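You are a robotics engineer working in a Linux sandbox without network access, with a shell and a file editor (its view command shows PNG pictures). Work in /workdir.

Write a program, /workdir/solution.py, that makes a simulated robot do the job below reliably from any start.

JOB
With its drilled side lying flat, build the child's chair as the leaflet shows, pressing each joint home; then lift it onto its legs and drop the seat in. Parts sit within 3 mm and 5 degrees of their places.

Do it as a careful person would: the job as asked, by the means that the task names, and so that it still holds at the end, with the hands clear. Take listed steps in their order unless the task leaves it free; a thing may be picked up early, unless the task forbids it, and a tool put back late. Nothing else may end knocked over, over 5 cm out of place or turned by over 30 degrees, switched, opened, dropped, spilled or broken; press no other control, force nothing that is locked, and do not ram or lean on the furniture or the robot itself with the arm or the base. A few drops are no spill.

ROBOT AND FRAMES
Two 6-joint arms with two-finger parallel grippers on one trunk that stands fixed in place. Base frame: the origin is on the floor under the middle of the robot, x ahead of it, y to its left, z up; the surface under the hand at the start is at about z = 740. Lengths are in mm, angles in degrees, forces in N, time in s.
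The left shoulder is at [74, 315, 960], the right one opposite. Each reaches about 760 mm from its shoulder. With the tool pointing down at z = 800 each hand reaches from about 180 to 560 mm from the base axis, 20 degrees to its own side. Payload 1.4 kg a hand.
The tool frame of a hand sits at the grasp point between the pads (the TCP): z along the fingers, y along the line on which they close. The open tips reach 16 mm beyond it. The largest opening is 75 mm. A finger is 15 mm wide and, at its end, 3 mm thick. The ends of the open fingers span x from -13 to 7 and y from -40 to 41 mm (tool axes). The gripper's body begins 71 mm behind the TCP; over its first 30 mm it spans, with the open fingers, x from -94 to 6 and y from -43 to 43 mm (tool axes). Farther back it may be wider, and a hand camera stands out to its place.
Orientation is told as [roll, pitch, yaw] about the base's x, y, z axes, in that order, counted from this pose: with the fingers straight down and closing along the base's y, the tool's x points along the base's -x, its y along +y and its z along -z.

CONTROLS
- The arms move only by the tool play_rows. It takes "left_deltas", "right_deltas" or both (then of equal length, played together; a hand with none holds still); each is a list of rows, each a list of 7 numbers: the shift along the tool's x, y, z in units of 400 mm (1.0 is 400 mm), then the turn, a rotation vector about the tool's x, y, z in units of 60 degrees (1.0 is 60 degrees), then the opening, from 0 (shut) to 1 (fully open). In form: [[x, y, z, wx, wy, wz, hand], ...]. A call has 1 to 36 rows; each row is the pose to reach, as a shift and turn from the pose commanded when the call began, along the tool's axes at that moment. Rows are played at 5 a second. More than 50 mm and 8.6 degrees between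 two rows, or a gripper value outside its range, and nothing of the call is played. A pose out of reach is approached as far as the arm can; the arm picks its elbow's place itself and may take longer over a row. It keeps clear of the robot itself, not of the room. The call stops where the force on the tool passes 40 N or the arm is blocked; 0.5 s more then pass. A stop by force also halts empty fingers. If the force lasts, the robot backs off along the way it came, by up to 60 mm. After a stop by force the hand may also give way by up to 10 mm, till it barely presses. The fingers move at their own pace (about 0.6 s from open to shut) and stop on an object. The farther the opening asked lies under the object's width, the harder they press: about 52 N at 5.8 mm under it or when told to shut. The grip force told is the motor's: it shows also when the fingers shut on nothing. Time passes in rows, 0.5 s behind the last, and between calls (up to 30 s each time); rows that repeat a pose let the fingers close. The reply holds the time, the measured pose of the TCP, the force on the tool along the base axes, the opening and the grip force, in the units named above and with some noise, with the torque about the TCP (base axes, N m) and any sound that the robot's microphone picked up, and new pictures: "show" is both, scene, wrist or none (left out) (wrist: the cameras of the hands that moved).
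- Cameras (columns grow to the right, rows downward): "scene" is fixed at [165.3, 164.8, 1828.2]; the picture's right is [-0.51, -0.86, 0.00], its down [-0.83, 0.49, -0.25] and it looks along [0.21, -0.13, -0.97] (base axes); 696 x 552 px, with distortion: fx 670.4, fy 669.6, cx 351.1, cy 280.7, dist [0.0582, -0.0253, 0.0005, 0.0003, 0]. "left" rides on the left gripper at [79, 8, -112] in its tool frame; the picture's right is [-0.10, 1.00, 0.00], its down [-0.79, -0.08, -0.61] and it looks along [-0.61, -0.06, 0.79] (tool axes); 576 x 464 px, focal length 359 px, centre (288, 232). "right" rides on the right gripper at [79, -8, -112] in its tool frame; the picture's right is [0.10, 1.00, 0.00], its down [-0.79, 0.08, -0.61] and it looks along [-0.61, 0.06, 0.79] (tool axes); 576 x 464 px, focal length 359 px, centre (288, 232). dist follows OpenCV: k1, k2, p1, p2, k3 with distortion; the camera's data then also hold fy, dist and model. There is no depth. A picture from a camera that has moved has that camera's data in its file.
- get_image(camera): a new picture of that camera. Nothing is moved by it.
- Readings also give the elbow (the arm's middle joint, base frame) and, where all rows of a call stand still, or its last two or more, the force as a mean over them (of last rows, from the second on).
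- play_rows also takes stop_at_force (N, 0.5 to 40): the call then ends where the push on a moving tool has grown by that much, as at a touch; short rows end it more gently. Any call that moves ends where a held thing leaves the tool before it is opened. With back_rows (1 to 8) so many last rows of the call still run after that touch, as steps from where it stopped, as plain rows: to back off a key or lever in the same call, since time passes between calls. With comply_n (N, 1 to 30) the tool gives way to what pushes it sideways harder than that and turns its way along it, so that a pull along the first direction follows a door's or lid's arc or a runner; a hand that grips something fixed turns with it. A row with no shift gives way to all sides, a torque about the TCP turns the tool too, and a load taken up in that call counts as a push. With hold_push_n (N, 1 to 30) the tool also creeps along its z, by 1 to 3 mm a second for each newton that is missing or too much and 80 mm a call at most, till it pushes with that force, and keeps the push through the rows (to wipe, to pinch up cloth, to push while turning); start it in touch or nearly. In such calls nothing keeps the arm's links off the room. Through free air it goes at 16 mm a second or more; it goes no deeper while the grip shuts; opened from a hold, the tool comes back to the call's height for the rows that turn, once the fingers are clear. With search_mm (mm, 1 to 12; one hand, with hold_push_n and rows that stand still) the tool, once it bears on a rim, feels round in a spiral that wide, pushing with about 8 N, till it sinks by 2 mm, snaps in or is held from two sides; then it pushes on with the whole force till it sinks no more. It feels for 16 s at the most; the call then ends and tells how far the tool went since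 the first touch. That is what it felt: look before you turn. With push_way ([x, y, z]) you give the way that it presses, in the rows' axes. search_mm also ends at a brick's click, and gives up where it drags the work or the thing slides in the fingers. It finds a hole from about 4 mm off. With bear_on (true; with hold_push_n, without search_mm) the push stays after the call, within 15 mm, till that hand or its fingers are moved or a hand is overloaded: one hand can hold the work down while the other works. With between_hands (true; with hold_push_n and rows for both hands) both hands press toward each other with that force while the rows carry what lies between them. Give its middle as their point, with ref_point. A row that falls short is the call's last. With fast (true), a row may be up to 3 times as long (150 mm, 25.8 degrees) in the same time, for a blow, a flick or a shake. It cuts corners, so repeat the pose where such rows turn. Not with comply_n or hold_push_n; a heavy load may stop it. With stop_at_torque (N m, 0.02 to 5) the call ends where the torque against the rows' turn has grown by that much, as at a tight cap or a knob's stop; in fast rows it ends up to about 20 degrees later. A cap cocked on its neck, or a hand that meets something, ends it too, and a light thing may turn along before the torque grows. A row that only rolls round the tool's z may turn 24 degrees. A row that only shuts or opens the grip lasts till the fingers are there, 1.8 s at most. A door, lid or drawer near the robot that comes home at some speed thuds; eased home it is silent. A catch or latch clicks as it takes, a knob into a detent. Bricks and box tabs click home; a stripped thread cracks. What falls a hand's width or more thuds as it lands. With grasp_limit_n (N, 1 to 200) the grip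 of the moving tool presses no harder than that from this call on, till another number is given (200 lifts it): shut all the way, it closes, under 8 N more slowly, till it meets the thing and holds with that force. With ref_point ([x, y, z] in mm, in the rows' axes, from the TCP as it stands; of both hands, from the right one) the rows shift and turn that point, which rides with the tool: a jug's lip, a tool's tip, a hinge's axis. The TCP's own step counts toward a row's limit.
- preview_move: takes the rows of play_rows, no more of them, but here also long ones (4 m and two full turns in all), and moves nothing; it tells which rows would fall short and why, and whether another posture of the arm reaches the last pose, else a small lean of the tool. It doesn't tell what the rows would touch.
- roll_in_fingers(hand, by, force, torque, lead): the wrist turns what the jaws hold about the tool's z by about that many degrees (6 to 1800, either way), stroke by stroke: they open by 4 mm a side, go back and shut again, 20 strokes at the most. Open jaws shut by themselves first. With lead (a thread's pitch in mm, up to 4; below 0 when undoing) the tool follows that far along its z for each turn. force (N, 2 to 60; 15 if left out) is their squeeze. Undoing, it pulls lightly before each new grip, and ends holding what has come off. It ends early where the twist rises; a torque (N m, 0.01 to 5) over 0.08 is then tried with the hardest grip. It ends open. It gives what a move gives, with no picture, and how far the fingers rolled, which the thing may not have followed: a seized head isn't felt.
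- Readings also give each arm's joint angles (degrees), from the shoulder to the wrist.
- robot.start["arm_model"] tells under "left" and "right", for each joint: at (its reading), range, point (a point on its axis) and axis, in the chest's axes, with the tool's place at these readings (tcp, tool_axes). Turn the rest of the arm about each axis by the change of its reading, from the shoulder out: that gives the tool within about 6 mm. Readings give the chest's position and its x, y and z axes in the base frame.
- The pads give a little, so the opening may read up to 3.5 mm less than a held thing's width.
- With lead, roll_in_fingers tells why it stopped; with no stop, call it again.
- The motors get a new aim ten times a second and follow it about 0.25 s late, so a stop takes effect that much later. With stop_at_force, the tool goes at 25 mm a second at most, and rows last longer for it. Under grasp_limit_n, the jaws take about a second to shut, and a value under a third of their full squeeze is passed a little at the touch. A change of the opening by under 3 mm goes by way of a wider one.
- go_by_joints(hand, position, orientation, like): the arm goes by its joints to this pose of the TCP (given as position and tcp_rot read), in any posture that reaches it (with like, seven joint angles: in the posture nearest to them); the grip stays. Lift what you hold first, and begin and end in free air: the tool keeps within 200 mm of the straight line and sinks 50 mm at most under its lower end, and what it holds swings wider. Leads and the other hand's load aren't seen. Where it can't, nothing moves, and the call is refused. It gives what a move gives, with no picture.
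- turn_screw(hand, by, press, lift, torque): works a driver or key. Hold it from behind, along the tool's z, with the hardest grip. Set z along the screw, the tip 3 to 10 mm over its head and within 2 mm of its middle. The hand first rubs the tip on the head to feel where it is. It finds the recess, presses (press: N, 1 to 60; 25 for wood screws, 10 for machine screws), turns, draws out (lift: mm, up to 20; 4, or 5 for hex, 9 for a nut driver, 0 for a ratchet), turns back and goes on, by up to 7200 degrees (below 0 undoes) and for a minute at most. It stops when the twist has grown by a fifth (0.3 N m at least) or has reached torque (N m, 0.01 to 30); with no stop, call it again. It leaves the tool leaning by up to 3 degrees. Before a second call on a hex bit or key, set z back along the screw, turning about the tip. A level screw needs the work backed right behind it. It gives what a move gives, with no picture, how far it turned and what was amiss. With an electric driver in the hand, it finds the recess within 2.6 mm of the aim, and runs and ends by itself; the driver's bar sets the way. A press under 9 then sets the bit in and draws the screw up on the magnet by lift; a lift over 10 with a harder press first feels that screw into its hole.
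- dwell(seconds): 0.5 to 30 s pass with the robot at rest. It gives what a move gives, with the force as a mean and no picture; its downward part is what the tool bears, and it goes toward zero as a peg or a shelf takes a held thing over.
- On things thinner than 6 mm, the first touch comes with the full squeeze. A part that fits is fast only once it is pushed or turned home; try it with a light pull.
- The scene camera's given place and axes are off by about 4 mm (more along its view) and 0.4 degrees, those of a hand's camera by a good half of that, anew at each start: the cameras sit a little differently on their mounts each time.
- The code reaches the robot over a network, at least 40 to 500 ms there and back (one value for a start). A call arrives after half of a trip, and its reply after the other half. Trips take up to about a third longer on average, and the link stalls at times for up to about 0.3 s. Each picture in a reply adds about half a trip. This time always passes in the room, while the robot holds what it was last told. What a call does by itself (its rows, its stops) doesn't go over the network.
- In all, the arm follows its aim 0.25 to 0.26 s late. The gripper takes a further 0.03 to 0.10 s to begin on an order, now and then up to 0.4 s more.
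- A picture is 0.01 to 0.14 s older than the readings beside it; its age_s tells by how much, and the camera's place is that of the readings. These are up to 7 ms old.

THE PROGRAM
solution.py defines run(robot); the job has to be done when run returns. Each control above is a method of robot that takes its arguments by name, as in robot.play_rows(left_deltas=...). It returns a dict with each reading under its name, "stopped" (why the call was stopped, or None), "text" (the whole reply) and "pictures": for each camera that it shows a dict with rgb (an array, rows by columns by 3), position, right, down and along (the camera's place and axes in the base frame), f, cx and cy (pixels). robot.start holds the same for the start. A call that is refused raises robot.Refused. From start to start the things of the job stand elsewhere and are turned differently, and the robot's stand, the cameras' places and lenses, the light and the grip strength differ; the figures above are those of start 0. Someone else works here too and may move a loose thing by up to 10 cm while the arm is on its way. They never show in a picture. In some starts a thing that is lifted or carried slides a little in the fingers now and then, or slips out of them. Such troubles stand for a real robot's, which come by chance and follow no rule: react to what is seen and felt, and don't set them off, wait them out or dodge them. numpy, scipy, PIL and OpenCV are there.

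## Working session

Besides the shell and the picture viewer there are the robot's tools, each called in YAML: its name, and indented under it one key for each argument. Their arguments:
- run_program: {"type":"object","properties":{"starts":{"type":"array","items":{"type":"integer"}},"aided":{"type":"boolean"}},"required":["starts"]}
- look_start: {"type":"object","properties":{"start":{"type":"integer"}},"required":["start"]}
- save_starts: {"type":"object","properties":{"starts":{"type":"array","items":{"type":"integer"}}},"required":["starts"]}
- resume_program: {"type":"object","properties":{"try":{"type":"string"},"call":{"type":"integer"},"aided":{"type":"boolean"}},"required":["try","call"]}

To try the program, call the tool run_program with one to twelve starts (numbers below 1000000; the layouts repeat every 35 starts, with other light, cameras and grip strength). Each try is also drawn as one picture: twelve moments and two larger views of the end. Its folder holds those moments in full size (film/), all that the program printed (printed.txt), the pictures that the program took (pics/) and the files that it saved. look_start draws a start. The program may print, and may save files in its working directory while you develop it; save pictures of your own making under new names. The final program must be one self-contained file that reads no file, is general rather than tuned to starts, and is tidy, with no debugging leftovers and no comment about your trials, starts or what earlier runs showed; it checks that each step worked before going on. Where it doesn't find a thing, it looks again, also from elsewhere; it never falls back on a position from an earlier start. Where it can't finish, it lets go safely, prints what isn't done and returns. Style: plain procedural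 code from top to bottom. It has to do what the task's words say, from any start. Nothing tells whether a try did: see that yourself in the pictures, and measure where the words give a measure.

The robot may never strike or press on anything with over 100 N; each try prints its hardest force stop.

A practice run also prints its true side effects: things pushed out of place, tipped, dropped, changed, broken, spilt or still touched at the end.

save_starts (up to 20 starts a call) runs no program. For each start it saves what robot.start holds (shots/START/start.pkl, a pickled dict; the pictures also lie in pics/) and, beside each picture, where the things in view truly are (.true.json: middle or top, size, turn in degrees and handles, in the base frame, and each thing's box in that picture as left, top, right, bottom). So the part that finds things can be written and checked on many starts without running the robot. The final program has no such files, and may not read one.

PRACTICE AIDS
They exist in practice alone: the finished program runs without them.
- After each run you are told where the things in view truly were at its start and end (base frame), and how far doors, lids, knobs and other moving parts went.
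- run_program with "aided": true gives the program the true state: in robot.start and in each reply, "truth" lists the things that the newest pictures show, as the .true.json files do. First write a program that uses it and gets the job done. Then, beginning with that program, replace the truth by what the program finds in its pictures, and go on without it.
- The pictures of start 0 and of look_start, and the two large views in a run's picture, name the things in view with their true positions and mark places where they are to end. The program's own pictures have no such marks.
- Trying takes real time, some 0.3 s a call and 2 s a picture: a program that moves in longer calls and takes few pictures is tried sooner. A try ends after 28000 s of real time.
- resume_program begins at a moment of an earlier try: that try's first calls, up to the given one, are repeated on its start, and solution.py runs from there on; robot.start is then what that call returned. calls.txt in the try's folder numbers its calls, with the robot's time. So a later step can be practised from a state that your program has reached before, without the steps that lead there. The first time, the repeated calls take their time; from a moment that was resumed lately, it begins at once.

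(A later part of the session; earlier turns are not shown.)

```bash
cd /workdir; cat src/d_vision.py src/d_zfind.py
```

```text
# ---------------------------------------------------------------- seeing

FINGER_EDGES = np.array([[(7, 2.93, 9.2), (7, 6.51, -10.82)], [(7, 9.23, -18.48), (7, 21.17, -46.93)],
                         [(-44.2, 1.48, -30.29), (-26.27, 0.25, -10.71)]])
SEARCH_STAGES = (((1.3, 7), (0.5, 5)), ((0.6, 5), (0.25, 4), (0.1, 3)))


def above(x, limit, softness):
    return 0.5 + 0.5 * np.tanh((x - limit) / softness)


def sorted_pixels(camera, rgb):
    """Sorts the pixels by their colour relative to the green mat's."""
    logs = np.log(cv2.GaussianBlur(rgb.astype(np.float32), (0, 0), 0.9) + 6)
    tones = np.dstack([logs.mean(2), logs[..., 0] - logs[..., 1], logs[..., 1] - logs[..., 2]])
    lens, few = LENSES[camera], tones[::3, ::3].reshape(-1, 3)
    if lens["mat"] is None:
        green = few[(few[:, 2] - few[:, 1] > 0.22) & (few[:, 2] > -0.02)]
    else:
        green = few[(np.abs(few - lens["mat"]) < (0.7, 0.05, 0.06)).all(1)]
    if len(green) > 1500 or lens["mat"] is None:
        lens["mat"] = np.r_[np.percentile(green[:, 0], 60), np.median(green[:, 1:], axis=0)]
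    light, red, yellow = np.moveaxis(tones - lens["mat"].astype(np.float32), 2, 0)
    mat = (1 - above(red, 0.085, 0.04)) * above(light, -1.05, 0.15)
    pale = above(red + yellow, 0.23, 0.06) * (1 - mat) * above(light, -0.95, 0.15)
    dark = (1 - mat) * (1 - pale) * above(-light, 0.5, 0.15)
    dull = np.maximum(dark, 0.55 * (1 - mat) * (1 - pale) * above(-light, -0.15, 0.15))
    wood = pale * above(red + yellow, 0.37, 0.04)
    return {"rgb": rgb, "kinds": np.dstack([1 - mat, dark, pale, wood, dull]), "green": (mat > 0.5) & (np.abs(yellow) < 0.1)}


def make_view(camera, picture):
    view = {"camera": camera, "f": np.array([picture["f"], picture.get("fy", picture["f"])]),
            "dist": picture.get("dist", np.zeros(5)), "centre": np.array([picture["cx"], picture["cy"]]) - 0.5,
            "T": where(camera + " camera"), **sorted_pixels(camera, picture["rgb"])}
    rows, columns = view["rgb"].shape[:2]
    pixels = np.dstack(np.meshgrid(np.arange(3.5, columns, 8), np.arange(3.5, rows, 8)))
    rays = np.dstack([(pixels - view["centre"]) / view["f"], np.ones(pixels.shape[:2])])
    rays[..., :2] += (pixels - project(view, rays)) / view["f"]
    robot = present_arm("left") + present_arm("right") + [(np.eye(4), TRUNK)]
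    met = np.isfinite(cast(robot, view["T"][:3, 3], rays.reshape(-1, 3) @ view["T"][:3, :3].T)[0])
    view["hidden"] = cv2.resize(grown(met.reshape(rays.shape[:2]), 1).astype(np.uint8), (columns, rows)) > 0
    return view


def project(view, points):
    x, y = points[..., 0] / points[..., 2], points[..., 1] / points[..., 2]
    k1, k2, p1, p2, k3 = view["dist"]
    r = x * x + y * y
    s = 1 + r * (k1 + r * (k2 + r * k3)) + BELIEF["mean"][LENSES[view["camera"]]["at"]][0]
    return view["centre"] + view["f"] * np.stack([x * s + 2 * p1 * x * y + p2 * (r + 2 * x * x),
                                                  y * s + p1 * (r + 2 * y * y) + 2 * p2 * x * y], -1)


def in_picture(view, points):
    ahead = (points[..., 2] > 30) & (np.abs(points[..., :2]).max(-1) < points[..., 2])
    pixels = project(view, np.where(ahead[..., None], points, 1))
    return ahead & (pixels > 5).all(-1) & (pixels < np.array(view["rgb"].shape[1::-1]) - 6).all(-1), pixels


def sample(image, pixels):
    return cv2.remap(image, pixels.astype(np.float32), None, cv2.INTER_LINEAR, borderMode=cv2.BORDER_REPLICATE)


def cast(shapes, eye, rays):
    """For each ray: at what multiple of its length it first meets a solid, and that solid's colour."""
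    depth, colour = np.full(len(rays), np.inf), np.full(len(rays), MAT)
    units = rays / np.linalg.norm(rays, axis=1)[:, None]
    for T, solids in shapes:
        local_eye = apply(inv(T), eye)
        for s in solids:
            to = apply(T, s["middle"]) - eye
            beside = to @ to - s["radius"] ** 2
            near = np.flatnonzero(units @ to > np.sqrt(beside)) if beside > 0 else np.arange(len(rays))
            rate = (s["planes"][:, :3] @ T[:3, :3].T) @ rays[near].T + 1e-12
            t = -(s["planes"][:, :3] @ local_eye + s["planes"][:, 3])[:, None] / rate
            enter, leave = np.where(rate < 0, t, -np.inf).max(0), np.where(rate > 0, t, np.inf).min(0)
            hit = (enter < leave) & (enter > 0) & (enter < depth[near])
            depth[near[hit]], colour[near[hit]] = enter[hit], s["colour"]
    return depth, colour


def edge_points(name, eye, focal):
    """Rows of point, direction, colour and weight along the edges of a thing that face the eye."""
    rows = []
    for s in THINGS[name]["solids"]:
        if s["colour"] == OTHER:
            continue
        facing = (s["planes"][:, :3] @ eye + s["planes"][:, 3] > 0)[s["edges"][:, 2:]].sum(1)
        p, q = s["corners"][s["edges"][(facing == 1) | (facing == 2) & (len(s["planes"]) == 6), :2].T]
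        length = np.linalg.norm(q - p, axis=1)
        pixels = length * focal / np.maximum(np.linalg.norm((p + q) / 2 - eye, axis=1), 120)
        counts = (pixels / np.clip(pixels / 12, 3, 7)).astype(int) + 1
        k = np.repeat(np.arange(len(p)), counts)
        t = (np.arange(len(k)) - (np.cumsum(counts) - counts)[k] + 0.5) / counts[k]
        t /= t + (1 - t) * np.clip(np.linalg.norm(q - eye, axis=1) / np.linalg.norm(p - eye, axis=1), 0.4, 2.5)[k]
        rows.append(np.c_[p[k] + t[:, None] * (q - p)[k], ((q - p) / length[:, None])[k], np.full(len(k), s["colour"]),
                          (np.minimum(pixels / 8, np.sqrt(pixels / 8)) / counts)[k]])
    return np.vstack(rows)


def outline(view, names):
    """The points of these things at which the picture should show a change of colour."""
    camera = where(view["camera"] + " camera")
    rows = []
    for k, name in enumerate(names):
        M = inv(camera) @ where(name)
        E = edge_points(name, inv(M)[:3, 3], view["f"][0])
        rows.append(np.c_[apply(M, E[:, :3]), E[:, 3:6] @ M[:3, :3].T, E[:, 6:], np.full(len(E), k)])
    E = np.vstack(rows)
    E = E[in_picture(view, E[:, :3])[0]]
    X = E[:, :3]
    pixels = project(view, X)
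    normals = (project(view, X + E[:, 3:6]) - pixels)[:, ::-1] * (1, -1)
    normals /= np.linalg.norm(normals, axis=1)[:, None] + 1e-9
    aside = np.pad(normals, ((0, 0), (0, 1))) * X[:, 2:] / view["f"][0]
    rays = np.vstack([X + k * aside for k in (0, -3, -0.2, 0.2, 3, -6, 6)]) @ camera[:3, :3].T
    shapes = [(where(n), THINGS[n]["solids"]) for n in bodies() if n != "room"] + present_arm("left") + present_arm("right")
    depth, colour = (a.reshape(7, -1) for a in cast(shapes, camera[:3, 3], rays))
    own = colour == E[:, 6]
    beyond = np.where(own[2], colour[3], colour[2])
    good = ((depth[0] > 1 - 0.5 / X[:, 2]) & (colour[1] == colour[2]) & (colour[3] == colour[4]) & (own[2] != own[3])
            & (colour != OTHER).all(0) & ((E[:, 6] != CARD) | (beyond == MAT)))
    normals[own[3]] *= -1
    kind = np.where(E[:, 6] == DARK, 4, np.where(beyond == CARD, 3, 2))
    found = {"X": X, "pixels": pixels, "normals": normals, "kind": kind, "weight": E[:, 7], "owner": E[:, 8].astype(int)}
    return {key: value[good] for key, value in found.items()}


def pixel_rates(view, X, ways):
    """How far points move in the picture, along the given ways, with a small motion in the camera's frame."""
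    g = np.c_[ways, -(ways * X[:, :2]).sum(1) / X[:, 2]] * view["f"][0] / X[:, 2:]
    return np.c_[g, np.cross(X, g)]


def find_edges(view, pixels, normals, kind, reach):
    """How far along each normal the colour kind ends, and whether such an end was found."""
    t = np.arange(-2 * reach - 8, 2 * reach + 9) / 2
    lines = pixels[:, None] + t[:, None] * normals[:, None]
    along, each = (normals[:, ::-1] * (1, -1))[:, None], np.arange(len(pixels))
    own = sample(view["kinds"], lines)[each, :, kind]
    rgb = view["rgb"].astype(np.float32)
    rgb = np.mean([sample(rgb, lines + k * along) for k in (-1.5, -0.5, 0.5, 1.5)], axis=0)
    fit = own[:, 3:-13] * (1 - own[:, 13:-3])
    slope = np.linalg.norm(rgb[:, 10:-6] - rgb[:, 6:-10], axis=2)
    slope = np.minimum(slope / (slope * (fit > 0.3) + 1e-3).max(1)[:, None], 1)
    best = (np.minimum(fit, 0.5) * (0.5 + slope) * (1 - 0.3 * (t[8:-8] / reach) ** 2)).argmax(1)
    around = rgb[each[:, None], best[:, None] + np.arange(17)]
    change = around[:, 12:15].mean(1) - around[:, 2:5].mean(1)
    steep = np.einsum("ntc,nc->nt", around[:, 4:-2] - around[:, 2:-4], change)
    steep = np.maximum(steep - 0.3 * steep.max(1)[:, None], 0)
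    return t[best + 8] + steep @ np.arange(-2.5, 3, 0.5) / (steep.sum(1) + 1e-9), fit[each, best] > 0.3


def rough_match(view, line, root, unsure, stages):
    """Tries random changes of the unknowns, root @ z, and gives the z whose outline fits best."""
    some = np.argsort(RANDOM.random(len(unsure)) / np.minimum(unsure, 5) ** 2)[:220]
    X, pixels, normals, kind, owner, weight = (line[key][some] for key in ("X", "pixels", "normals", "kind", "owner", "weight"))
    motion = root[:-3].reshape(-1, 6, root.shape[1])[owner]
    rates = np.stack([np.einsum("ni,nij->jn", pixel_rates(view, X, np.tile(way, (len(X), 1))), motion)
                      for way in np.eye(2)], -1)
    best, each = np.zeros((1, root.shape[1])), np.arange(len(X))
    for width, step in stages:
        tries = np.repeat(best, 1500 // len(best), axis=0)
        tries = np.vstack([best, tries + width * RANDOM.normal(size=tries.shape) * RANDOM.uniform(0.2, 1.3, (len(tries), 1))])
        at = pixels + np.tensordot(tries, rates, 1)
        inside, outside = (sample(view["kinds"], at + s * step * normals)[:, each, kind] for s in (-1, 1))
        best = tries[np.argsort(-(inside * (1 - outside)) @ weight)[:12]]
    return best[0]


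def match(view, names):
    """Fits the unknowns to a picture. Gives the new mean and covariance, for each thing in sight the
    share of its outline that was found, and the things that took a random search. The belief is left as it was."""
    prior, cov = BELIEF["mean"].copy(), BELIEF["cov"]
    camera, lens = view["camera"] + " camera", LENSES[view["camera"]]["at"]
    result, rough = (prior, cov, {}), []
    for round_ in range(9):
        line = outline(view, names)
        n = len(line["X"])
        if n < 6:
            break
        into, own = adjoint(inv(where(camera))), sensitivity(camera)
        G = np.vstack([into @ (sensitivity(name) - own) for name in names] + [np.eye(len(prior))[lens]])
        S = G @ cov @ G.T
        A = np.zeros((n, len(G)))
        A[np.arange(n)[:, None], 6 * line["owner"][:, None] + np.arange(6)] = pixel_rates(view, line["X"], line["normals"])
        A[:, -3:] = np.c_[((line["pixels"] - view["centre"]) * line["normals"]).sum(1), line["kind"] == 4, line["kind"] < 4]
        unsure = np.sqrt(((A @ S) * A).sum(1))
        if round_ == 0:
            reach = int(np.clip(3 * np.sort(unsure)[-4] + 2, 4, 14))
            rough = [name for k, name in enumerate(names) if (unsure[line["owner"] == k] > 5).sum() > 3]
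        if rough and round_ < 2:
            values, vectors = np.linalg.eigh(S)
            values, vectors = values[values > 1e-11], vectors[:, values > 1e-11]
            z = rough_match(view, line, vectors * np.sqrt(values), unsure, SEARCH_STAGES[round_])
            BELIEF["mean"] = BELIEF["mean"] + cov @ G.T @ (vectors / np.sqrt(values)) @ z
            continue
        offsets, found = find_edges(view, line["pixels"], line["normals"], line["kind"], reach)
        offsets -= A[:, -2:] @ BELIEF["mean"][lens][1:]
        misfit, total = offsets, offsets + A @ G @ (BELIEF["mean"] - prior)
        noise = np.hypot(0.45, 0.15 * view["f"][0] / line["X"][:, 2])
        for k in range(8):
            w = found * line["weight"] / noise ** 2 / (1 + (misfit / np.maximum(reach / 1.5 ** k, 1.5 * noise)) ** 2) ** 2
            H = A.T @ (A * w[:, None])
            gain = np.linalg.inv(np.eye(len(S)) + H @ S)
            pull = gain @ (A.T @ (w * total))
            misfit = total - A @ S @ pull
        BELIEF["mean"] = prior + cov @ G.T @ pull
        hits = found & (np.abs(misfit) < 2.5 * noise)
        result = (BELIEF["mean"], cov - cov @ G.T @ gain @ H @ G @ cov,
                  {name: np.r_[hits[line["owner"] == k], 1, 1].mean() for k, name in enumerate(names) if (line["owner"] == k).sum() >= 6})
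        moved = np.percentile(np.abs(offsets - misfit), 98)
        if reach <= 4 and moved < 2:
            break
        reach = int(np.clip(2 * moved, max(reach // 2, 3), reach))
    BELIEF["mean"] = prior
    return *result, rough


def best_match(view, names):
    """Tries again where a fit that hangs on chance leaves something unexplained."""
    fits = [match(view, names)]
    while len(fits) < 3 and any(fits[-1][2].get(name, 0) < 0.75 for name in fits[-1][3]):
        fits.append(match(view, names))
    return max(fits, key=lambda fit: sum(share - 0.5 for share in fit[2].values()))[:3]


def adopt(mean, cov):
    BELIEF.update(mean=mean, cov=(cov + cov.T) / 2)
    for thing in THINGS.values():
        thing["T"] = thing["T"] @ twist(mean[thing["at"]])
        mean[thing["at"]] = 0


def track(view, names=None):
    """Learns from the things that the picture shows about where they are expected.
    Gives the share of each one's outline that was found."""
    names, shares = names or parts_known(), {}
    while names:
        mean, cov, seen = best_match(view, names)
        shares.update(seen)
        poor = [name for name in seen if seen[name] < 0.5]
        if all(THINGS[name]["solids"] is DOWEL and THINGS[name]["parent"] not in ARMS for name in poor) and len(poor) < len(seen):
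            adopt(mean, cov)
            break
        names = [name for name in seen if name not in poor and not (THINGS[name]["solids"] is DOWEL and THINGS[name]["parent"] in poor)]
    view["T"] = where(view["camera"] + " camera")
    for name in shares:
        THINGS[name]["suspect"] |= shares[name] < 0.15 and THINGS[name]["parent"] is None
    trace_view(view, shares)  #DEV
    return shares


def sight_fingers(view):
    """Finds how a hand's camera sits on its mount from the outline of the fingers."""
    hand = view["camera"]
    prior, cov, at = BELIEF["mean"].copy(), BELIEF["cov"], THINGS[hand + " camera"]["at"]
    lines = np.array([(np.linspace(a, b, 12)[::s] + (0, ARMS[hand]["gap"] / 2, 0)) * (1, s, 1)
                      for s in (-1, 1) for a, b in FINGER_EDGES])
    for reach in (18, 12, 8, 5, 3, 3):
        X = apply(inv(where(hand + " camera")) @ where(hand), lines)
        pixels = project(view, X)
        normals = np.repeat((pixels[:, -1] - pixels[:, 0])[:, ::-1] * (1, -1), 12, axis=0)
        normals /= np.linalg.norm(normals, axis=1)[:, None]
        offsets, found = find_edges(view, pixels.reshape(-1, 2), normals, np.zeros(len(normals), int), reach)
        A = -pixel_rates(view, X.reshape(-1, 3), normals)[found]
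        noise = np.diag(0.6 * (1 + (offsets[found] * 4 / reach) ** 2))
        gain = cov[:, at] @ A.T @ np.linalg.inv(A @ cov[at, at] @ A.T + noise)
        BELIEF["mean"] = prior + gain @ (offsets[found] + A @ BELIEF["mean"][at])
    if (found & (np.abs(offsets) < 0.7)).sum() >= 30:
        adopt(BELIEF["mean"], cov - gain @ A @ cov[at])
        return True
    BELIEF["mean"] = prior
    return False


# ---------------------------------------------------------------- finding things

GRID = np.stack(np.meshgrid(np.arange(100, 860, 2.0), np.arange(-760, 660, 2.0), indexing="ij"), -1)


def silhouette(view, shapes):
    """Which pixels of a view the shapes cover."""
    image = np.zeros(view["rgb"].shape[:2], np.uint8)
    back = inv(view["T"])
    for T, solids in shapes:
        for s in solids:
            X = apply(back @ T, s["corners"])
            if (np.abs(X[:, :2]).max(1) > 1.1 * X[:, 2]).any():
                X = apply(back @ T, s["points"])
                X = X[np.abs(X[:, :2]).max(1) < 1.1 * X[:, 2]]
            if len(X):
                cv2.fillConvexPoly(image, cv2.convexHull(np.round(project(view, X) * 16).astype(np.int32)), 1, shift=4)
    return image


def grown(mask, cells):
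    return cv2.dilate(mask.astype(np.uint8), np.ones((2 * cells + 1,) * 2)) > 0


def evidence(view, name, colour):
    """For each pixel: above 0 if it has this colour and no other thing explains it, below 0 on bare mat."""
    others = [(where(n), [s for s in THINGS[n]["solids"] if s["colour"] != OTHER and min(s["colour"], PALE) == colour])
              for n in bodies() if not rides_on(n, name)]
    bare = cv2.erode(1 - view["kinds"][..., 0], np.ones((3, 3)))
    return -2 * bare + view["kinds"][..., colour] * ~grown(silhouette(view, others), 2)


def slice_at(view, layer, height):
    """A picture layer carried onto a level plane, and where the view sees that plane."""
    seen, pixels = in_picture(view, apply(inv(view["T"]), np.dstack([GRID, np.full(GRID.shape[:2], height)])))
    return sample(layer, pixels), seen & (sample(view["hidden"].astype(np.uint8), pixels) == 0)


def footprint(shapes, size=GRID.shape[:2], origin=GRID[0, 0]):
    """The shapes from above, drawn on a grid of 2 mm."""
    image = np.zeros(size, np.uint8)
    for T, solids in shapes:
        for s in solids:
            cells = (apply(T, s["corners"])[:, 1::-1] - origin[::-1]) / 2
            cv2.fillConvexPoly(image, cv2.convexHull(np.round(cells * 16).astype(np.int32)), 1, shift=4)
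    return image > 0


def likely_poses(views, parts, rest, turn, allowed):
    """Scores and poses at which a thing may lie that rests in the pose rest, turned by up to turn."""
    corners = apply(rest, np.vstack([s["corners"] for solids, _ in parts for s in solids]))
    maps = []
    for _, layers in parts:
        values, seen = zip(*(slice_at(view, layer, corners[:, 2].max() - 3) for view, layer in zip(views, layers)))
        maps.append(((np.array(values) * seen).sum(0) / np.maximum(np.sum(seen, axis=0), 1)).astype(np.float32))
    half = int(np.linalg.norm(corners[:, :2], axis=1).max() / 2) + 6
    best, best_yaw = np.zeros(GRID.shape[:2], np.float32), np.zeros(GRID.shape[:2])
    for yaw in np.arange(0, turn, max(3 * DEG, 3 / half)):
        score = 0
        for (solids, _), values in zip(parts, maps):
            body = footprint([(pose(rot(2, yaw)) @ rest, solids)], (2 * half + 1,) * 2, np.full(2, -2.0 * half))
            rim = grown(body, 4) & ~body
            kernel = (body / body.sum() - 0.4 * rim / rim.sum()) / len(parts)
            score = score + cv2.filter2D(values, -1, kernel.astype(np.float32)) * allowed
        best_yaw[score > best] = yaw
        best = np.maximum(best, score)
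    poses, least = [], max(0.3, 0.7 * best.max())
    while best.max() > least and len(poses) < 5:
        cell = np.unravel_index(best.argmax(), best.shape)
        poses.append((best[cell], pose(rot(2, best_yaw[cell]), (*GRID[cell], 0)) @ rest))
        best[np.linalg.norm(GRID - GRID[cell], axis=2) < 30] = 0
        best[footprint([(poses[-1][1], solids) for solids, _ in parts])] = 0
    return poses


def covered(views, parts, T):
    """The evidence that a thing covers in the views, and how many pixels that is."""
    total = np.zeros(2)
    for solids, layers in parts:
        for view, layer in zip(views, layers):
            mask = silhouette(view, [(T, solids)]) & ~view["hidden"]
            total += np.array([cv2.mean(layer, mask)[0], 1]) * cv2.countNonZero(mask)
    return total


def best_fit(views, name, rests, turn, allowed, tilt=0):
    """The pose, out of those that the rests give, in which a thing explains the views best, or None."""
    solids = [s for s in THINGS[name]["solids"] if s["colour"] != OTHER][:1 if name == "tray" else 4]
    parts = [([s for s in solids if min(s["colour"], PALE) == colour], [evidence(view, name, colour) for view in views])
             for colour in {min(s["colour"], PALE) for s in solids}]
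    size = max(s["radius"] for s in solids)
    fits = []
    for rest in rests:
        for promise, T in likely_poses(views, parts, rest, turn, allowed):
            score = covered(views, parts, T)
            for step in np.geomspace(10, 1, 250 if tilt else 120):
                v = RANDOM.normal(size=6) * (1, 1, tilt, tilt / size, tilt / size, 1 / size) * step * RANDOM.integers(0, 2, 6)
                other = pose(twist(v)[:3, :3] @ T[:3, :3], T[:3, 3] + v[:3])
                score, T = max((score, T), (covered(views, parts, other), other), key=lambda pair: pair[0][0])
            note('    cand', name, T[:3, 3], heading(T) / DEG, promise, score[0], score[0] / (score[1] + 1))  #DEV
            if score[0] > (0.3, 0.6)[len(solids) > 1] * score[1] + 10:
                fits.append((promise * score[0] ** 2 / score[1], T))
    return max(fits, key=lambda fit: fit[0])[1] if fits else None


def best_slide(views, name, reach):
    """The pose, slid and turned on the table, in which a tall assembly explains the views best."""
    T, marks = where(name), {DARK: [], PALE: []}
    pivot = apply(T, heft(name)[0])
    for S, solids in cargo(name):
        for s in solids:
            if s["colour"] in marks and solids is not DOWEL:
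                marks[s["colour"]].extend(apply(T @ S, 0.15 * s["middle"] + 0.85 * s["points"][::11]) - pivot)
    layers = [(view, np.array(points), evidence(view, name, colour)) for view in views for colour, points in marks.items()]
    best = np.zeros((1, 3))
    for width, count in ((1, 20000), (0.1, 100), (0.03, 100)):
        moves = np.repeat(best, count, axis=0)
        moves += RANDOM.uniform(-width, width, moves.shape) * (reach, reach, reach / 250)
        turnings, score = Rotation.from_rotvec(moves * UP).as_matrix(), 0
        for view, points, layer in layers:
            moved = np.einsum("nij,mj->nmi", turnings, points) + (pivot + moves * (1 - UP))[:, None]
            seen, pixels = in_picture(view, apply(inv(view["T"]), moved))
            score += (sample(layer * ~view["hidden"], pixels) * seen).sum(1)
        best = moves[np.argsort(-score)[:30]]
    return pose(rot(2, best[0, 2]), pivot + best[0] * (1 - UP)) @ shift(*-pivot) @ T


def merged_scene(replies):
    """One scene view out of those of several replies, with the arms left out where possible."""
    rgb = weight = 0
    for reply in replies:
        take_readings(reply)
        view = make_view("scene", reply["pictures"]["scene"])
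        shown = ~view["hidden"][..., None] + np.float32(1e-4)
        rgb, weight = rgb + shown * view["rgb"], weight + shown
    return dict(view, hidden=weight[..., 0] < 1, **sorted_pixels("scene", rgb / weight))


def mat_map(views):
    """Where any of the views shows the bare mat."""
    mat = np.zeros(GRID.shape[:2], bool)
    for view in views:
        values, seen = slice_at(view, view["green"].astype(np.float32), TABLE)
        mat |= ~grown(~(seen & (values > 0.5)), 2)
    return grown(mat, 2)
```

```bash
cd /workdir; cat src/e_motion.py src/f_look.py
```

```text
# ---------------------------------------------------------------- keeping clear

REST = {hand: np.array([60 * s, -25, 85, 70, 0, 0]) * DEG for hand, s in SIDE.items()}
LEVERS = np.array([550, 550, 450, 300, 250, 170])


def placed(shapes):
    """Solids with their poses and bounding boxes, ready for collision tests."""
    pairs = [(T, s) for T, solids in shapes for s in solids]
    corners = [apply(T, s["corners"]) for T, s in pairs]
    return pairs, np.array([c.min(0) for c in corners]).reshape(-1, 3), np.array([c.max(0) for c in corners]).reshape(-1, 3)


def gap_between(these, those, enough):
    """The least distance between two sets of placed solids, if it is under enough."""
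    least = enough
    boxes = np.maximum(these[1][:, None] - those[2], those[1] - these[2][:, None]).max(2)
    for i, j in np.argwhere(boxes < enough):
        if boxes[i, j] < least and least > 0:
            (A, a), (B, b) = these[0][i], those[0][j]
            for M, points, planes in ((inv(B) @ A, a["points"], b["planes"]), (inv(A) @ B, b["points"], a["planes"])):
                planes = planes @ M
                least = min(least, (planes[:, :3] @ points.T + planes[:, 3:]).max(0).min())
    return least


def obstacles(hand, ignore="", parked=False):
    """All that an arm has to keep clear of, with the other arm as it stands or as it is parked."""
    shapes = [(where(n), THINGS[n]["solids"]) for n in bodies() if not rides_on(n, ignore) and not rides_on(n, hand)]
    other = PARTNER[hand]
    return placed(shapes + (arm_shapes(other, REST[other], 0) if parked else present_arm(other)))


def cargo(carrier):
    """What rides on a hand or a part, the part included, in the carrier's frame."""
    back = inv(where(carrier))
    return [(back @ where(n), THINGS[n]["solids"]) for n in bodies() if rides_on(n, carrier)]


def clearance(hand, q, around, enough, load=(), opening=None):
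    """How far the arm at these readings, with its load, stays from the obstacles and the table.
    The fingers and the load may come nearer than the rest, so they count as farther off."""
    if leeway(q) < 0 or np.linalg.norm(forward(hand, q)[:3, 3] - shoulder(hand)) < 180:
        return -1.0
    shapes = arm_shapes(hand, true_joints(hand, q), ARMS[hand]["gap"] if opening is None else opening)
    carried = [(shapes[0][0] @ T, solids) for T, solids in load]
    least = gap_between(placed(carried), placed(shapes[1:4]), enough) if carried else enough
    for mine, grace in ((placed(shapes[:4]), 0), (placed(shapes[4:] + carried), 7)):
        least = grace + gap_between(mine, around, min(least - grace, mine[1][:, 2].min() - TABLE))
        if least <= grace:
            return -1.0
    return least


def sag(hand, q, point, weight):
    """How far the soft joints give under a weight at a point of the tool's frame."""
    frames = chain(hand, q)
    return torques(frames, apply(frames[6], point), -UP * weight) / STIFFNESS


def overload(hand, q, point, weight):
    """Over 1 where a weight holds the tool so far below its aim that no call may end there."""
    if weight < 4:
        return 0
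    return (apart(forward(hand, q), forward(hand, q - sag(hand, q, point, weight))) / MOST_LAG).max()


def wrench(hand, q, point, weight):
    """The torque, in N mm, with which a weight tries to turn between the pads."""
    return abs(np.cross(point, forward(hand, q)[2, :3])[1]) * weight if weight > 2 else 0


def sweep(a, b):
    """About how far the hand moves between two sets of joint angles."""
    return np.linalg.norm((b - a) * LEVERS, axis=-1)


def joint_line(a, b, step):
    return np.linspace(a, b, int(sweep(a, b) / step) + 2)


def connect(start, goal, free, hints, rounds):
    """Grows random trees of free joint angles from both ends till they meet. Gives the way, or None."""
    trees = [[[start]], [[goal]]]

    def grow(tree, target):
        way = tree[np.argmin(sweep(np.array([way[-1] for way in tree]), target))]
        for q in joint_line(way[-1], target, 20)[1:]:
            if not free(q):
                return way, False
            way = way + [q]
            tree.append(way)
        return way, True

    for k in range(rounds):
        mine, other = trees[k % 2], trees[1 - k % 2]
        target = mine[RANDOM.integers(len(mine))][-1] + RANDOM.normal(size=6) * RANDOM.choice((25, 80, 200)) / LEVERS
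        size = len(mine)
        way, _ = grow(mine, np.clip(hints[k] if k < len(hints) else target, LOW + DEG, HIGH - DEG))
        if len(mine) > size:
            back, met = grow(other, way[-1])
            if met:
                return (way + back[-2::-1])[::1 - 2 * (k % 2)]
    return None


def find_way(hand, start, goal, around, load, burden, opening):
    """Joint angles to pass through, so that an arm and its load get to the goal without touching; or None."""
    ends = [(q, clearance(hand, q, around, 30, load, opening)) for q in (start, goal)]
    if ends[1][1] < 0:
        return None
    most_wrench = max(100, wrench(hand, start, *burden), wrench(hand, goal, *burden)) + 50

    def free(q):
        need = min([margin] + [room - 2 + margin / 200 * sweep(q, end) for end, room in ends])
        return (wrench(hand, q, *burden) < most_wrench and overload(hand, q, *burden) < 1.4
                and (need <= 0 or clearance(hand, q, around, max(need, 8), load, opening) >= need))

    hints = [inverse(hand, shift(0, 0, height) @ forward(hand, q)) for height in (50, 120, 220) for q in (start, goal)]
    for margin, rounds in ((28, 250), (20, 500), (14, 1500)):
        way = connect(start, goal, free, [goal, start] + hints + [REST[hand]] * 2, rounds)
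        if way:
            corners = [0]
            while corners[-1] < len(way) - 1:
                i = corners[-1]
                leaps = np.unique(np.geomspace(1, len(way) - 1 - i, 9).round().astype(int))[::-1]
                corners.append(next(i + n for n in leaps if n == 1 or all(map(free, RANDOM.permutation(joint_line(way[i], way[i + n], 20))))))
            return [way[i] for i in corners[1:]]
    return None


def route(hand, goal):
    arm = ARMS[hand]
    way = find_way(hand, np.clip(arm["q"], LOW, HIGH), goal, obstacles(hand), cargo(hand), arm["burden"], max(arm["gap"], arm["opening"]))
    if way is None:
        raise Mishap(f"the {hand} arm finds no free way")
    return way


# ---------------------------------------------------------------- moving

TREMOR = np.array([0.35, 0.75, -0.8, 0.55, -0.5, 0.55]) * DEG
SETTLING_ROWS = 5
HEARD = []


def rows_along(hand, way, pace):
    """Joint aims along a way, at most pace mm apart at the tool, setting off and arriving gently."""
    fine = np.vstack([joint_line(a, b, 20) for a, b in zip(way, way[1:])])
    poses = [forward(hand, q) for q in fine]
    steps = [max(d, a / DEG * 5.8) for d, a in map(apart, poses, poses[1:])]
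    gone = np.r_[0, np.cumsum(np.maximum(steps, np.abs(np.diff(fine, axis=0)).max(1) / DEG * 5))]
    n = int(gone[-1] / pace + min(2.5, gone[-1] / 8)) + 1
    speed = np.minimum(np.minimum(np.arange(n), np.arange(n)[::-1]) + 0.6, 2.5)
    return np.array([np.interp(np.cumsum(speed) / speed.sum() * gone[-1], gone, joint) for joint in fine.T]).T


def play(robot, aims, show="none", **options):
    """Plays joint aims for one hand or both. Gives the last reply; its "short" tells whether it ended early."""
    longest = max(len(rows) for rows in aims.values())
    for first in range(0, longest, 36):
        deltas = {}
        for hand, rows in aims.items():
            arm = ARMS[hand]
            part = [rows[min(k, len(rows) - 1)] for k in range(first, min(first + 36, longest))]
            back = inv(forward(hand, arm["aim"]))
            deltas[hand + "_deltas"] = [(untwist(back @ forward(hand, q)) / spread(400, 60)).tolist() + [arm["opening"] / 75]
                                        for q in part]
            arm["aim"] = part[-1]
        reply = robot.play_rows(show=show if first + 36 >= longest else "none", **deltas, **options)
        take_readings(reply)
        HEARD.extend(["snap"] * reply["text"].count("snap"))
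        reply["short"] = bool(reply["stopped"]) or "out of reach" in reply["text"]
        if reply["short"]:
            for hand in aims:
                ARMS[hand].update(aim=ARMS[hand]["q"] - sag(hand, ARMS[hand]["q"], *ARMS[hand]["burden"]), adrift=True)
            break
    return reply


def aim_at(hand, q):
    """The aim at which the joints come to rest at these readings, under the hand's burden."""
    return np.clip(q + ARMS[hand]["bias"] - sag(hand, q, *ARMS[hand]["burden"]), LOW + np.array([1, 1, -6, 1, 1, 1]) * DEG, HIGH - DEG)


def has_lost(hand):
    arm = ARMS[hand]
    return arm["holds"] and arm["gap"] < arm["width"] - 3


def feel_hold(hand):
    if has_lost(hand):
        raise Mishap(f"{ARMS[hand]['holds']} has slipped out of the fingers")


def reset_aim(robot, hand):
    """Rows count from the commanded pose, which a stop leaves uncertain; this commands it outright."""
    arm = ARMS[hand]
    T = forward(hand, arm["aim"])
    angles = Rotation.from_matrix(T[:3, :3] @ rot(1, -np.pi)).as_euler("xyz", degrees=True)
    with contextlib.suppress(robot.Refused):
        reply = robot.go_by_joints(hand=hand, position=T[:3, 3].tolist(), orientation=angles.tolist())
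        take_readings(reply)
        arm["adrift"] = bool(reply["stopped"])


def in_calls(hand, rows):
    """Cuts aims into calls that end where the load does not overtax the arm, hurrying through where it does."""
    burden = ARMS[hand]["burden"]
    easy = np.array([k + 1 for k, q in enumerate(rows) if overload(hand, q + sag(hand, q, *burden), *burden) < 0.95] + [len(rows)])
    first = 0
    while first < len(rows):
        last = max(easy[easy > first][0], max(easy[easy <= first + 36], default=0))
        places = np.linspace(first - 1, last - 1, min(last - first, 36) + 1)[1:]
        yield np.array([np.interp(places, np.arange(len(rows)), joint) for joint in np.transpose(rows)]).T
        first = last


def travel(robot, hand, goal, show="none"):
    for _ in range(3):
        if ARMS[hand]["adrift"]:
            reset_aim(robot, hand)
        way, rows = [ARMS[hand]["q"]] + route(hand, goal), [ARMS[hand]["aim"]]
        pace = 38 / (1 + ARMS[hand]["burden"][1] / 5) if ARMS[hand]["holds"] else 44
        for a, b in zip(way, way[1:]):
            rows.extend(rows_along(hand, rows[-1:] + [aim_at(hand, q) for q in joint_line(a, b, 80)[1:]], pace))
        calls = list(in_calls(hand, rows[1:] + rows[-1:] * SETTLING_ROWS * (show != "none")))
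        for call in calls:
            reply = play(robot, {hand: call}, show if call is calls[-1] else "none")
            if reply["short"]:
                break
        else:
            return reply
        feel_hold(hand)
    raise Mishap(f"the {hand} arm is held up on its way")


def park(robot, hand):
    if np.abs(ARMS[hand]["q"] - REST[hand]).max() > 5 * DEG:
        travel(robot, hand, REST[hand])


def straight(hand, T, pace):
    """Aims that take the tool straight to a pose, by about pace mm a row."""
    A = forward(hand, ARMS[hand]["aim"])
    v = untwist(inv(A) @ forward(hand, aim_at(hand, joints_for(hand, T))))
    n = int((np.linalg.norm(v[:3]) + 200 * np.linalg.norm(v[3:])) / pace) + 2
    return [inverse(hand, A @ twist(v * k / n)) for k in range(1, n + 1)]


def trembling(rows):
    """Adds a dying tremor, which works the joints loose from their friction."""
    sizes = [1.3] * len(rows) + [1.2, 1.1, 1.0, 0.8, 0]
    rows = rows + rows[-1:] * 5
    return [q + TREMOR * size * (-1) ** (len(rows) - k) for k, (q, size) in enumerate(zip(rows, sizes))]


def glide(robot, hand, T, show="none", pace=14):
    rows = straight(hand, T, pace)
    return play(robot, {hand: rows + rows[-1:] * (show != "none")}, show)


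def ease(robot, hand, T, show="none", learn=0.0, pace=7):
    """Goes straight and exactly to a pose. In free air it may learn from how far off the joints end."""
    goal, learn = joints_for(hand, T), learn * min(1, 0.35 + ARMS[hand]["burden"][1] / 3)
    reply = play(robot, {hand: trembling(straight(hand, T, pace))}, show)
    if not reply["short"]:
        ARMS[hand]["bias"] = np.clip(ARMS[hand]["bias"] + learn * (goal - ARMS[hand]["q"]), -5 * DEG, 5 * DEG)
    note('ease', hand, where(hand)[:3, 3] - T[:3, 3], (ARMS[hand]['q'] - goal) / DEG, 'bias', ARMS[hand]['bias'] / DEG, 'F', ARMS[hand]['force'])  #DEV
    return reply


def stir(robot, hand, T, point, radius):
    """Bears down lightly through a point of the load and feels round a pose in a widening spiral."""
    give = sag(hand, ARMS[hand]["q"], apply(inv(where(hand)), point), 1.8)
    poses = [shift(*rot(2, 0.8 * k)[:, 0] * radius * min(k / 22, (27 - k) / 5)) @ T for k in range(28)]
    play(robot, {hand: trembling(straight(hand, T, 7) + [aim_at(hand, joints_for(hand, P)) + give for P in poses])})


def set_jaws(robot, hand, opening):
    ARMS[hand]["opening"] = min(opening, 75)
    return play(robot, {hand: [ARMS[hand]["aim"]] * 2})


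def press(robot, hand, point, force):
    """Presses straight down through a point that the hand or its load already touches, and lets up again."""
    arm = ARMS[hand]
    rest, give = arm["aim"], sag(hand, arm["q"], apply(inv(where(hand)), point), force)
    rows = list(rows_along(hand, [rest, rest + give / max(1, np.abs(give / MOST_GIVE).max())], 25))
    play(robot, {hand: rows + rows[-1:] * 5})
    felt = arm["force"][2]
    note('press', force, arm['force'], where(hand)[:3, 3])  #DEV
    play(robot, {hand: rows_along(hand, [arm["aim"], rest], 30)})
    return felt


# ---------------------------------------------------------------- looking around

JOB = {"setbacks": 0}
SURVEY = (((15, -8, 98, 78, 0, 0), (-30, -20, 112, 80, 0, 0)), ((-20, -15, 105, 80, 0, 0), (-3, -20, 112, 80, 0, 0)),
          ((-50, 0, 90, 75, 0, 0), (-20, 12, 80, 80, 0, 70)), ((-35, 12, 80, 80, 0, 70), (-25, 12, 80, 80, 0, -70)),
          ((-15, 12, 80, 80, 0, -70), (20, -15, 105, 80, 0, 0)), ((60, -25, 85, 70, 0, 0), (45, 5, 85, 75, 0, 0)),
          ((100, -25, 85, 70, 0, 0), (-100, -25, 85, 70, 0, 0)), ((0, -40, 100, 80, 0, 0), (0, -40, 100, 80, 0, 0)))


def picture(robot, camera):
    return make_view(camera, robot.get_image(camera=camera)["pictures"][camera])


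def view_in(reply, camera):
    return make_view(camera, reply["pictures"][camera])


def viewpoint(hand, points, distance, way):
    """Joint readings from which a hand's camera sees the points unhindered, looking about along way."""
    target, around, load = np.mean(points, axis=0), obstacles(hand), cargo(hand)
    shapes = [(where(n), THINGS[n]["solids"]) for n in bodies()] + present_arm(PARTNER[hand])
    for count, stretch, margin in ((700, 1.45, 55), (1500, 1.6, 42), (3000, 1.7, 30)):
        options = []
        for _ in range(count):
            yaw, lean, roll = RANDOM.uniform((-70, -25, -110), (70, 80, 110)) * DEG
            T, far = tool_pose((0, 0, 0), bearing(hand, target) + yaw, lean, roll), distance * RANDOM.uniform(0.95, stretch) ** 2
            sight = T[:3, :3] @ rot(0, RANDOM.uniform(-1, 1) * (55 - margin) * DEG) @ (-0.34, 0, 0.94)
            T[:3, 3] = target - far * sight - T[:3, :3] @ THINGS[hand + " camera"]["T"][:3, 3]
            q = inverse(hand, T)
            if leeway(q) > 6 * DEG:
                cost = np.linalg.norm(sight - way) + np.log(far) + 0.08 * np.abs(q - ARMS[hand]["q"]).sum()
                options.append((cost, T, target - far * sight))
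        for _, T, eye in sorted(options, key=lambda option: option[0]):
            q = joints_for(hand, T)
            if clearance(hand, q, around, margin, load) >= margin and (cast(shapes, eye, points - eye)[0] > 0.93).mean() > 0.6:
                return q
    return None


def downward(yaw, dip):
    return np.array([np.cos(yaw) * np.cos(dip), np.sin(yaw) * np.cos(dip), -np.sin(dip)])


def look_at(robot, hand, points, distance, swerve=0.0, dip=55 * DEG):
    """Takes a hand's camera to where it sees the points. Gives the view, or None."""
    points = np.atleast_2d(points)
    q = viewpoint(hand, points, distance, downward(bearing(hand, points[0]) + swerve, dip))
    return None if q is None else view_in(travel(robot, hand, q, "wrist"), hand)


def discover(views, name, solids, rests, turn, allowed):
    """Enters a thing where the views show it, unless it is known already."""
    if name not in bodies():
        put(name, np.eye(4), np.zeros(6), solids=solids)
        T = best_fit(views, name, rests, turn, allowed)
        if T is None:
            THINGS[name]["lost"] = True
        else:
            put(name, T, lying(6, 1.5))
    return name in bodies()


def convex(mask):
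    image = np.zeros(mask.shape, np.uint8)
    cv2.fillConvexPoly(image, cv2.convexHull(cv2.findNonZero(mask.astype(np.uint8))), 1)
    return image > 0


def calibrate(replies):
    """Learns from the wrist pictures of earlier replies, beginning with those that show the most."""
    shots = []
    for reply, hand in itertools.product(replies, SIDE):
        take_readings(reply)
        view = view_in(reply, hand)
        if THINGS[hand + " camera"].get("sighted", 0) < 3:
            THINGS[hand + " camera"]["sighted"] = THINGS[hand + " camera"].get("sighted", 0) + sight_fingers(view)
        shots.append((outline(view, parts_known())["weight"].sum(), reply, view))
    for _, reply, view in sorted(shots, key=lambda shot: -shot[0]):
        take_readings(reply)
        track(view)
    take_readings(replies[-1])
    return [view for _, _, view in shots]


def plug_marks(views, name):
    """How pale a frame is at its holes: plugs show on the side that has none."""
    pale = []
    for view in views:
        seen, pixels = in_picture(view, apply(inv(view["T"]) @ where(name), np.c_[HOLES, np.full(6, 9)][None]))
        pale.extend(sample(view["kinds"], pixels)[seen & (sample(view["hidden"].astype(np.uint8), pixels) == 0), PALE])
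    return np.mean(pale)


def enter_dowels(views):
    """The tray is nearly square: its dowels tell which way it lies."""
    def wood(T):
        masks = [silhouette(view, [(T @ shift(x, y, 25), DOWEL) for x, y in SOCKETS]) & ~view["hidden"] for view in views]
        return sum((view["kinds"][..., 3] * mask).sum() for view, mask in zip(views, masks)) / sum(m.sum() for m in masks)

    note('tray', [wood(where("tray") @ S) for S in turns(4)[:2]])  #DEV
    put("tray", max((where("tray") @ S for S in turns(4)[:2]), key=wood), lying(3, 1))
    for k, (x, y) in enumerate(SOCKETS):
        put(f"dowel {k}", shift(x, y, 25), spread(0.3, 0.5), "tray", DOWEL)


def enter_room(mat):
    """Notes the table's near edge and fences off all beyond the parts that is not bare mat."""
    parts = grown(footprint([(where(n), THINGS[n]["solids"]) for n in parts_known()]), 22)
    free = ~grown(~grown(mat | parts, 8), 8)
    JOB["table"], JOB["edge"] = convex(mat), GRID[np.argmax(mat.sum(1) > 40), 0, 0]
    first = np.searchsorted(GRID[:, 0, 0], JOB["edge"] + 150)
    ends = GRID[first + np.argmin(np.vstack([free[first:-1], np.zeros(free.shape[1], bool)]), axis=0), 0, 0]
    strips = [(ends[k:k + 10].min(), GRID[0, k, 1]) for k in range(0, len(ends), 10) if ends[k:k + 10].min() > JOB["edge"] + 160]
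    runs = [np.array(list(run)).T for _, run in itertools.groupby(strips, lambda strip: (strip[0] // 30, strip[1] // 140))]
    fence = [box((x.min(), 900), (y[0], y[-1] + 20), (TABLE, 1000)) for x, y in runs]
    used, foreign = GRID[0, parts.any(0), 1], GRID[0, ~free[first - 40:first + 80].all(0), 1]
    fence += [box((JOB["edge"], 900), y, (TABLE, TABLE + 70))
              for y in ((-900, max(foreign[foreign < used[0]], default=-760)), (min(foreign[foreign > used[-1]], default=660), 900))]
    put("room", np.eye(4), np.zeros(6), solids=fence)
    note('edge', JOB['edge'], [tuple(s['corners'][0, :2].astype(int).tolist()) for s in fence], fence[-2]['corners'][-1, 1])  #DEV


def digest(start, replies):
    """Finds all parts, and the errors of the arms, from the pictures of the survey."""
    views = [merged_scene([start] + replies)]
    for _ in range(2):
        table = convex(mat_map(views))
        for name, solids, height in (("seat", SEAT, 69), ("lower", FRAME, 9), ("upper", FRAME, 9)):
            discover(views, name, solids, [S @ shift(0, 0, TABLE + height) for S in turns(8)], np.pi / 4, table)
        if not parts_known():
            raise Mishap("no part of the chair is in sight")
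        track(views[0])
        del views[1:]
        views += calibrate(replies)
        if len(parts_known()) == 3:
            break
    table = convex(mat_map(views))
    discover([v for v in views if v["camera"] != "right"], "tray", TRAY, [shift(0, 0, TABLE)], np.pi / 2, table)
    for k in (4, 5, 0, 1, 2, 3):
        rest = pose(rot(1, np.pi / 2), (0, 0, TABLE + RAIL_WIDTHS[k] / 2))
        discover([v for v in views if v["camera"] != "left"], f"rail {k}", RAILS[RAIL_WIDTHS[k]], [rest], np.pi, table)
    return views


def survey(robot):
    """Looks at the table from several sides, and from further ones if something is missing."""
    begin_belief(robot.start)
    for offset in (0, 12, -12):
        replies = []
        for joints in SURVEY:
            rows = {hand: list(rows_along(hand, [ARMS[hand]["aim"], (q + offset * np.eye(6)[0]) * DEG], 44))
                    for hand, q in zip(SIDE, joints)}
            replies.append(play(robot, {hand: aims + aims[-1:] * SETTLING_ROWS for hand, aims in rows.items()}, "both"))
        _pk.dump((robot.start, replies), open('survey.pkl', 'wb'))  #DEV
        views = digest(robot.start, replies)
        missing = [name for name, thing in THINGS.items() if thing["lost"]]
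        if not missing:
            break
    else:
        raise Mishap("not found: " + ", ".join(missing))
    conclude(views)


def conclude(views):
    note('plugs', plug_marks(views, "lower"), plug_marks(views, "upper"))  #DEV
    if plug_marks(views, "lower") > plug_marks(views, "upper"):
        THINGS["lower"], THINGS["upper"] = THINGS["upper"], THINGS["lower"]
    for k in range(6):
        relabel(f"rail {k}", pose(rot(0, np.pi * (where(f"rail {k}")[0, 2] > 0))))
    enter_dowels([view for view in views if view["camera"] == "left"])
    enter_room(mat_map(views))
    put("seat stand", where("seat"), np.zeros(6), solids=SEAT_STAND)


def sees(view, name):
    """Whether a view shows a thing, a part fixed to it or the holder of a dowel about where it is expected."""
    shares = track(view)
    if THINGS[name]["solids"] is DOWEL and shares.get(THINGS[name]["parent"], 0) >= 0.5:
        return True
    return shares.get(name, max((share for part, share in shares.items() if rides_on(part, name)), default=0)) >= 0.5


def look_from_above(robot, point, distance, swerve=0.0):
    """A view of a point from the nearer hand that can have one."""
    for hand in sorted(SIDE, key=lambda hand: np.linalg.norm(point - shoulder(hand))):
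        park(robot, PARTNER[hand])
        view = look_at(robot, hand, point + 20 * UP, distance, swerve, 65 * DEG)
        if view:
            return view
    return picture(robot, "scene")


def ways_to_lie(name):
    """The poses in which a thing may rest, how far it may be turned from these, and its symmetries."""
    solids = THINGS[name]["solids"]
    if solids is DOWEL or name.startswith("rail"):
        rests = [pose(rot(1, np.pi / 2)) @ S for S in turns(4)[:2]] if name.startswith("rail") else [pose(rot(1, np.pi / 2)), np.eye(4)]
        return ([shift(0, 0, TABLE - apply(T, solids[0]["corners"])[:, 2].min()) @ T for T in rests], np.pi,
                [np.eye(4), pose(rot(0, np.pi))])
    if solids is TRAY:
        return [shift(0, 0, TABLE)], np.pi / 2, turns(4)
    return [S @ shift(0, 0, TABLE + (69 if solids is SEAT else 9)) for S in turns(8)], np.pi / 4, turns(1)


def find_again(robot, name, scene):
    """Looks for a loose thing, first about where it was, then all over the table."""
    last, (rests, turn, symmetries) = where(name), ways_to_lie(name)
    views, allowed = [scene], grown(JOB["table"], 20)
    for radius, swerve in ((160, 0), (300, 0.8), (1500, -0.8)):
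        views.append(look_from_above(robot, last[:3, 3], 300, swerve))
        track(views[-1])
        if THINGS["upper"]["parent"] == name:
            T = best_slide(views, name, min(radius, 300))
        else:
            T = best_fit(views, name, rests, turn, allowed & (np.linalg.norm(GRID - last[:2, 3], axis=2) < radius))
        if T is not None:
            put(name, min((T @ S for S in symmetries), key=lambda T: apart(T, last)[1]), lying(4, 2))
            found = sees(look_from_above(robot, T[:3, 3], 230, -swerve), name)
            note('found again', name, found, last[:3, 3], where(name)[:3, 3], truth(name))  #DEV
            if found:
                return
            allowed &= np.linalg.norm(GRID - T[:2, 3], axis=2) > 15
            THINGS[name]["lost"] = True


def review(robot):
    """Looks over the table with the arms out of the way, and finds what is no longer where it was."""
    for hand in SIDE:
        park(robot, hand)
    loose = [name for name in parts_known() if THINGS[name]["parent"] is None]
    for name in loose:
        loosen(name, lying(3, 1))
    scene = picture(robot, "scene")
    shares = track(scene)
    for name in loose:
        THINGS[name]["lost"] = THINGS[name]["suspect"] or shares.get(name, 1) < 0.5
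    for name in sorted((name for name in THINGS if THINGS[name]["lost"]), key=lambda name: -THINGS[name]["solids"][0]["radius"]):
        find_again(robot, name, scene)
```

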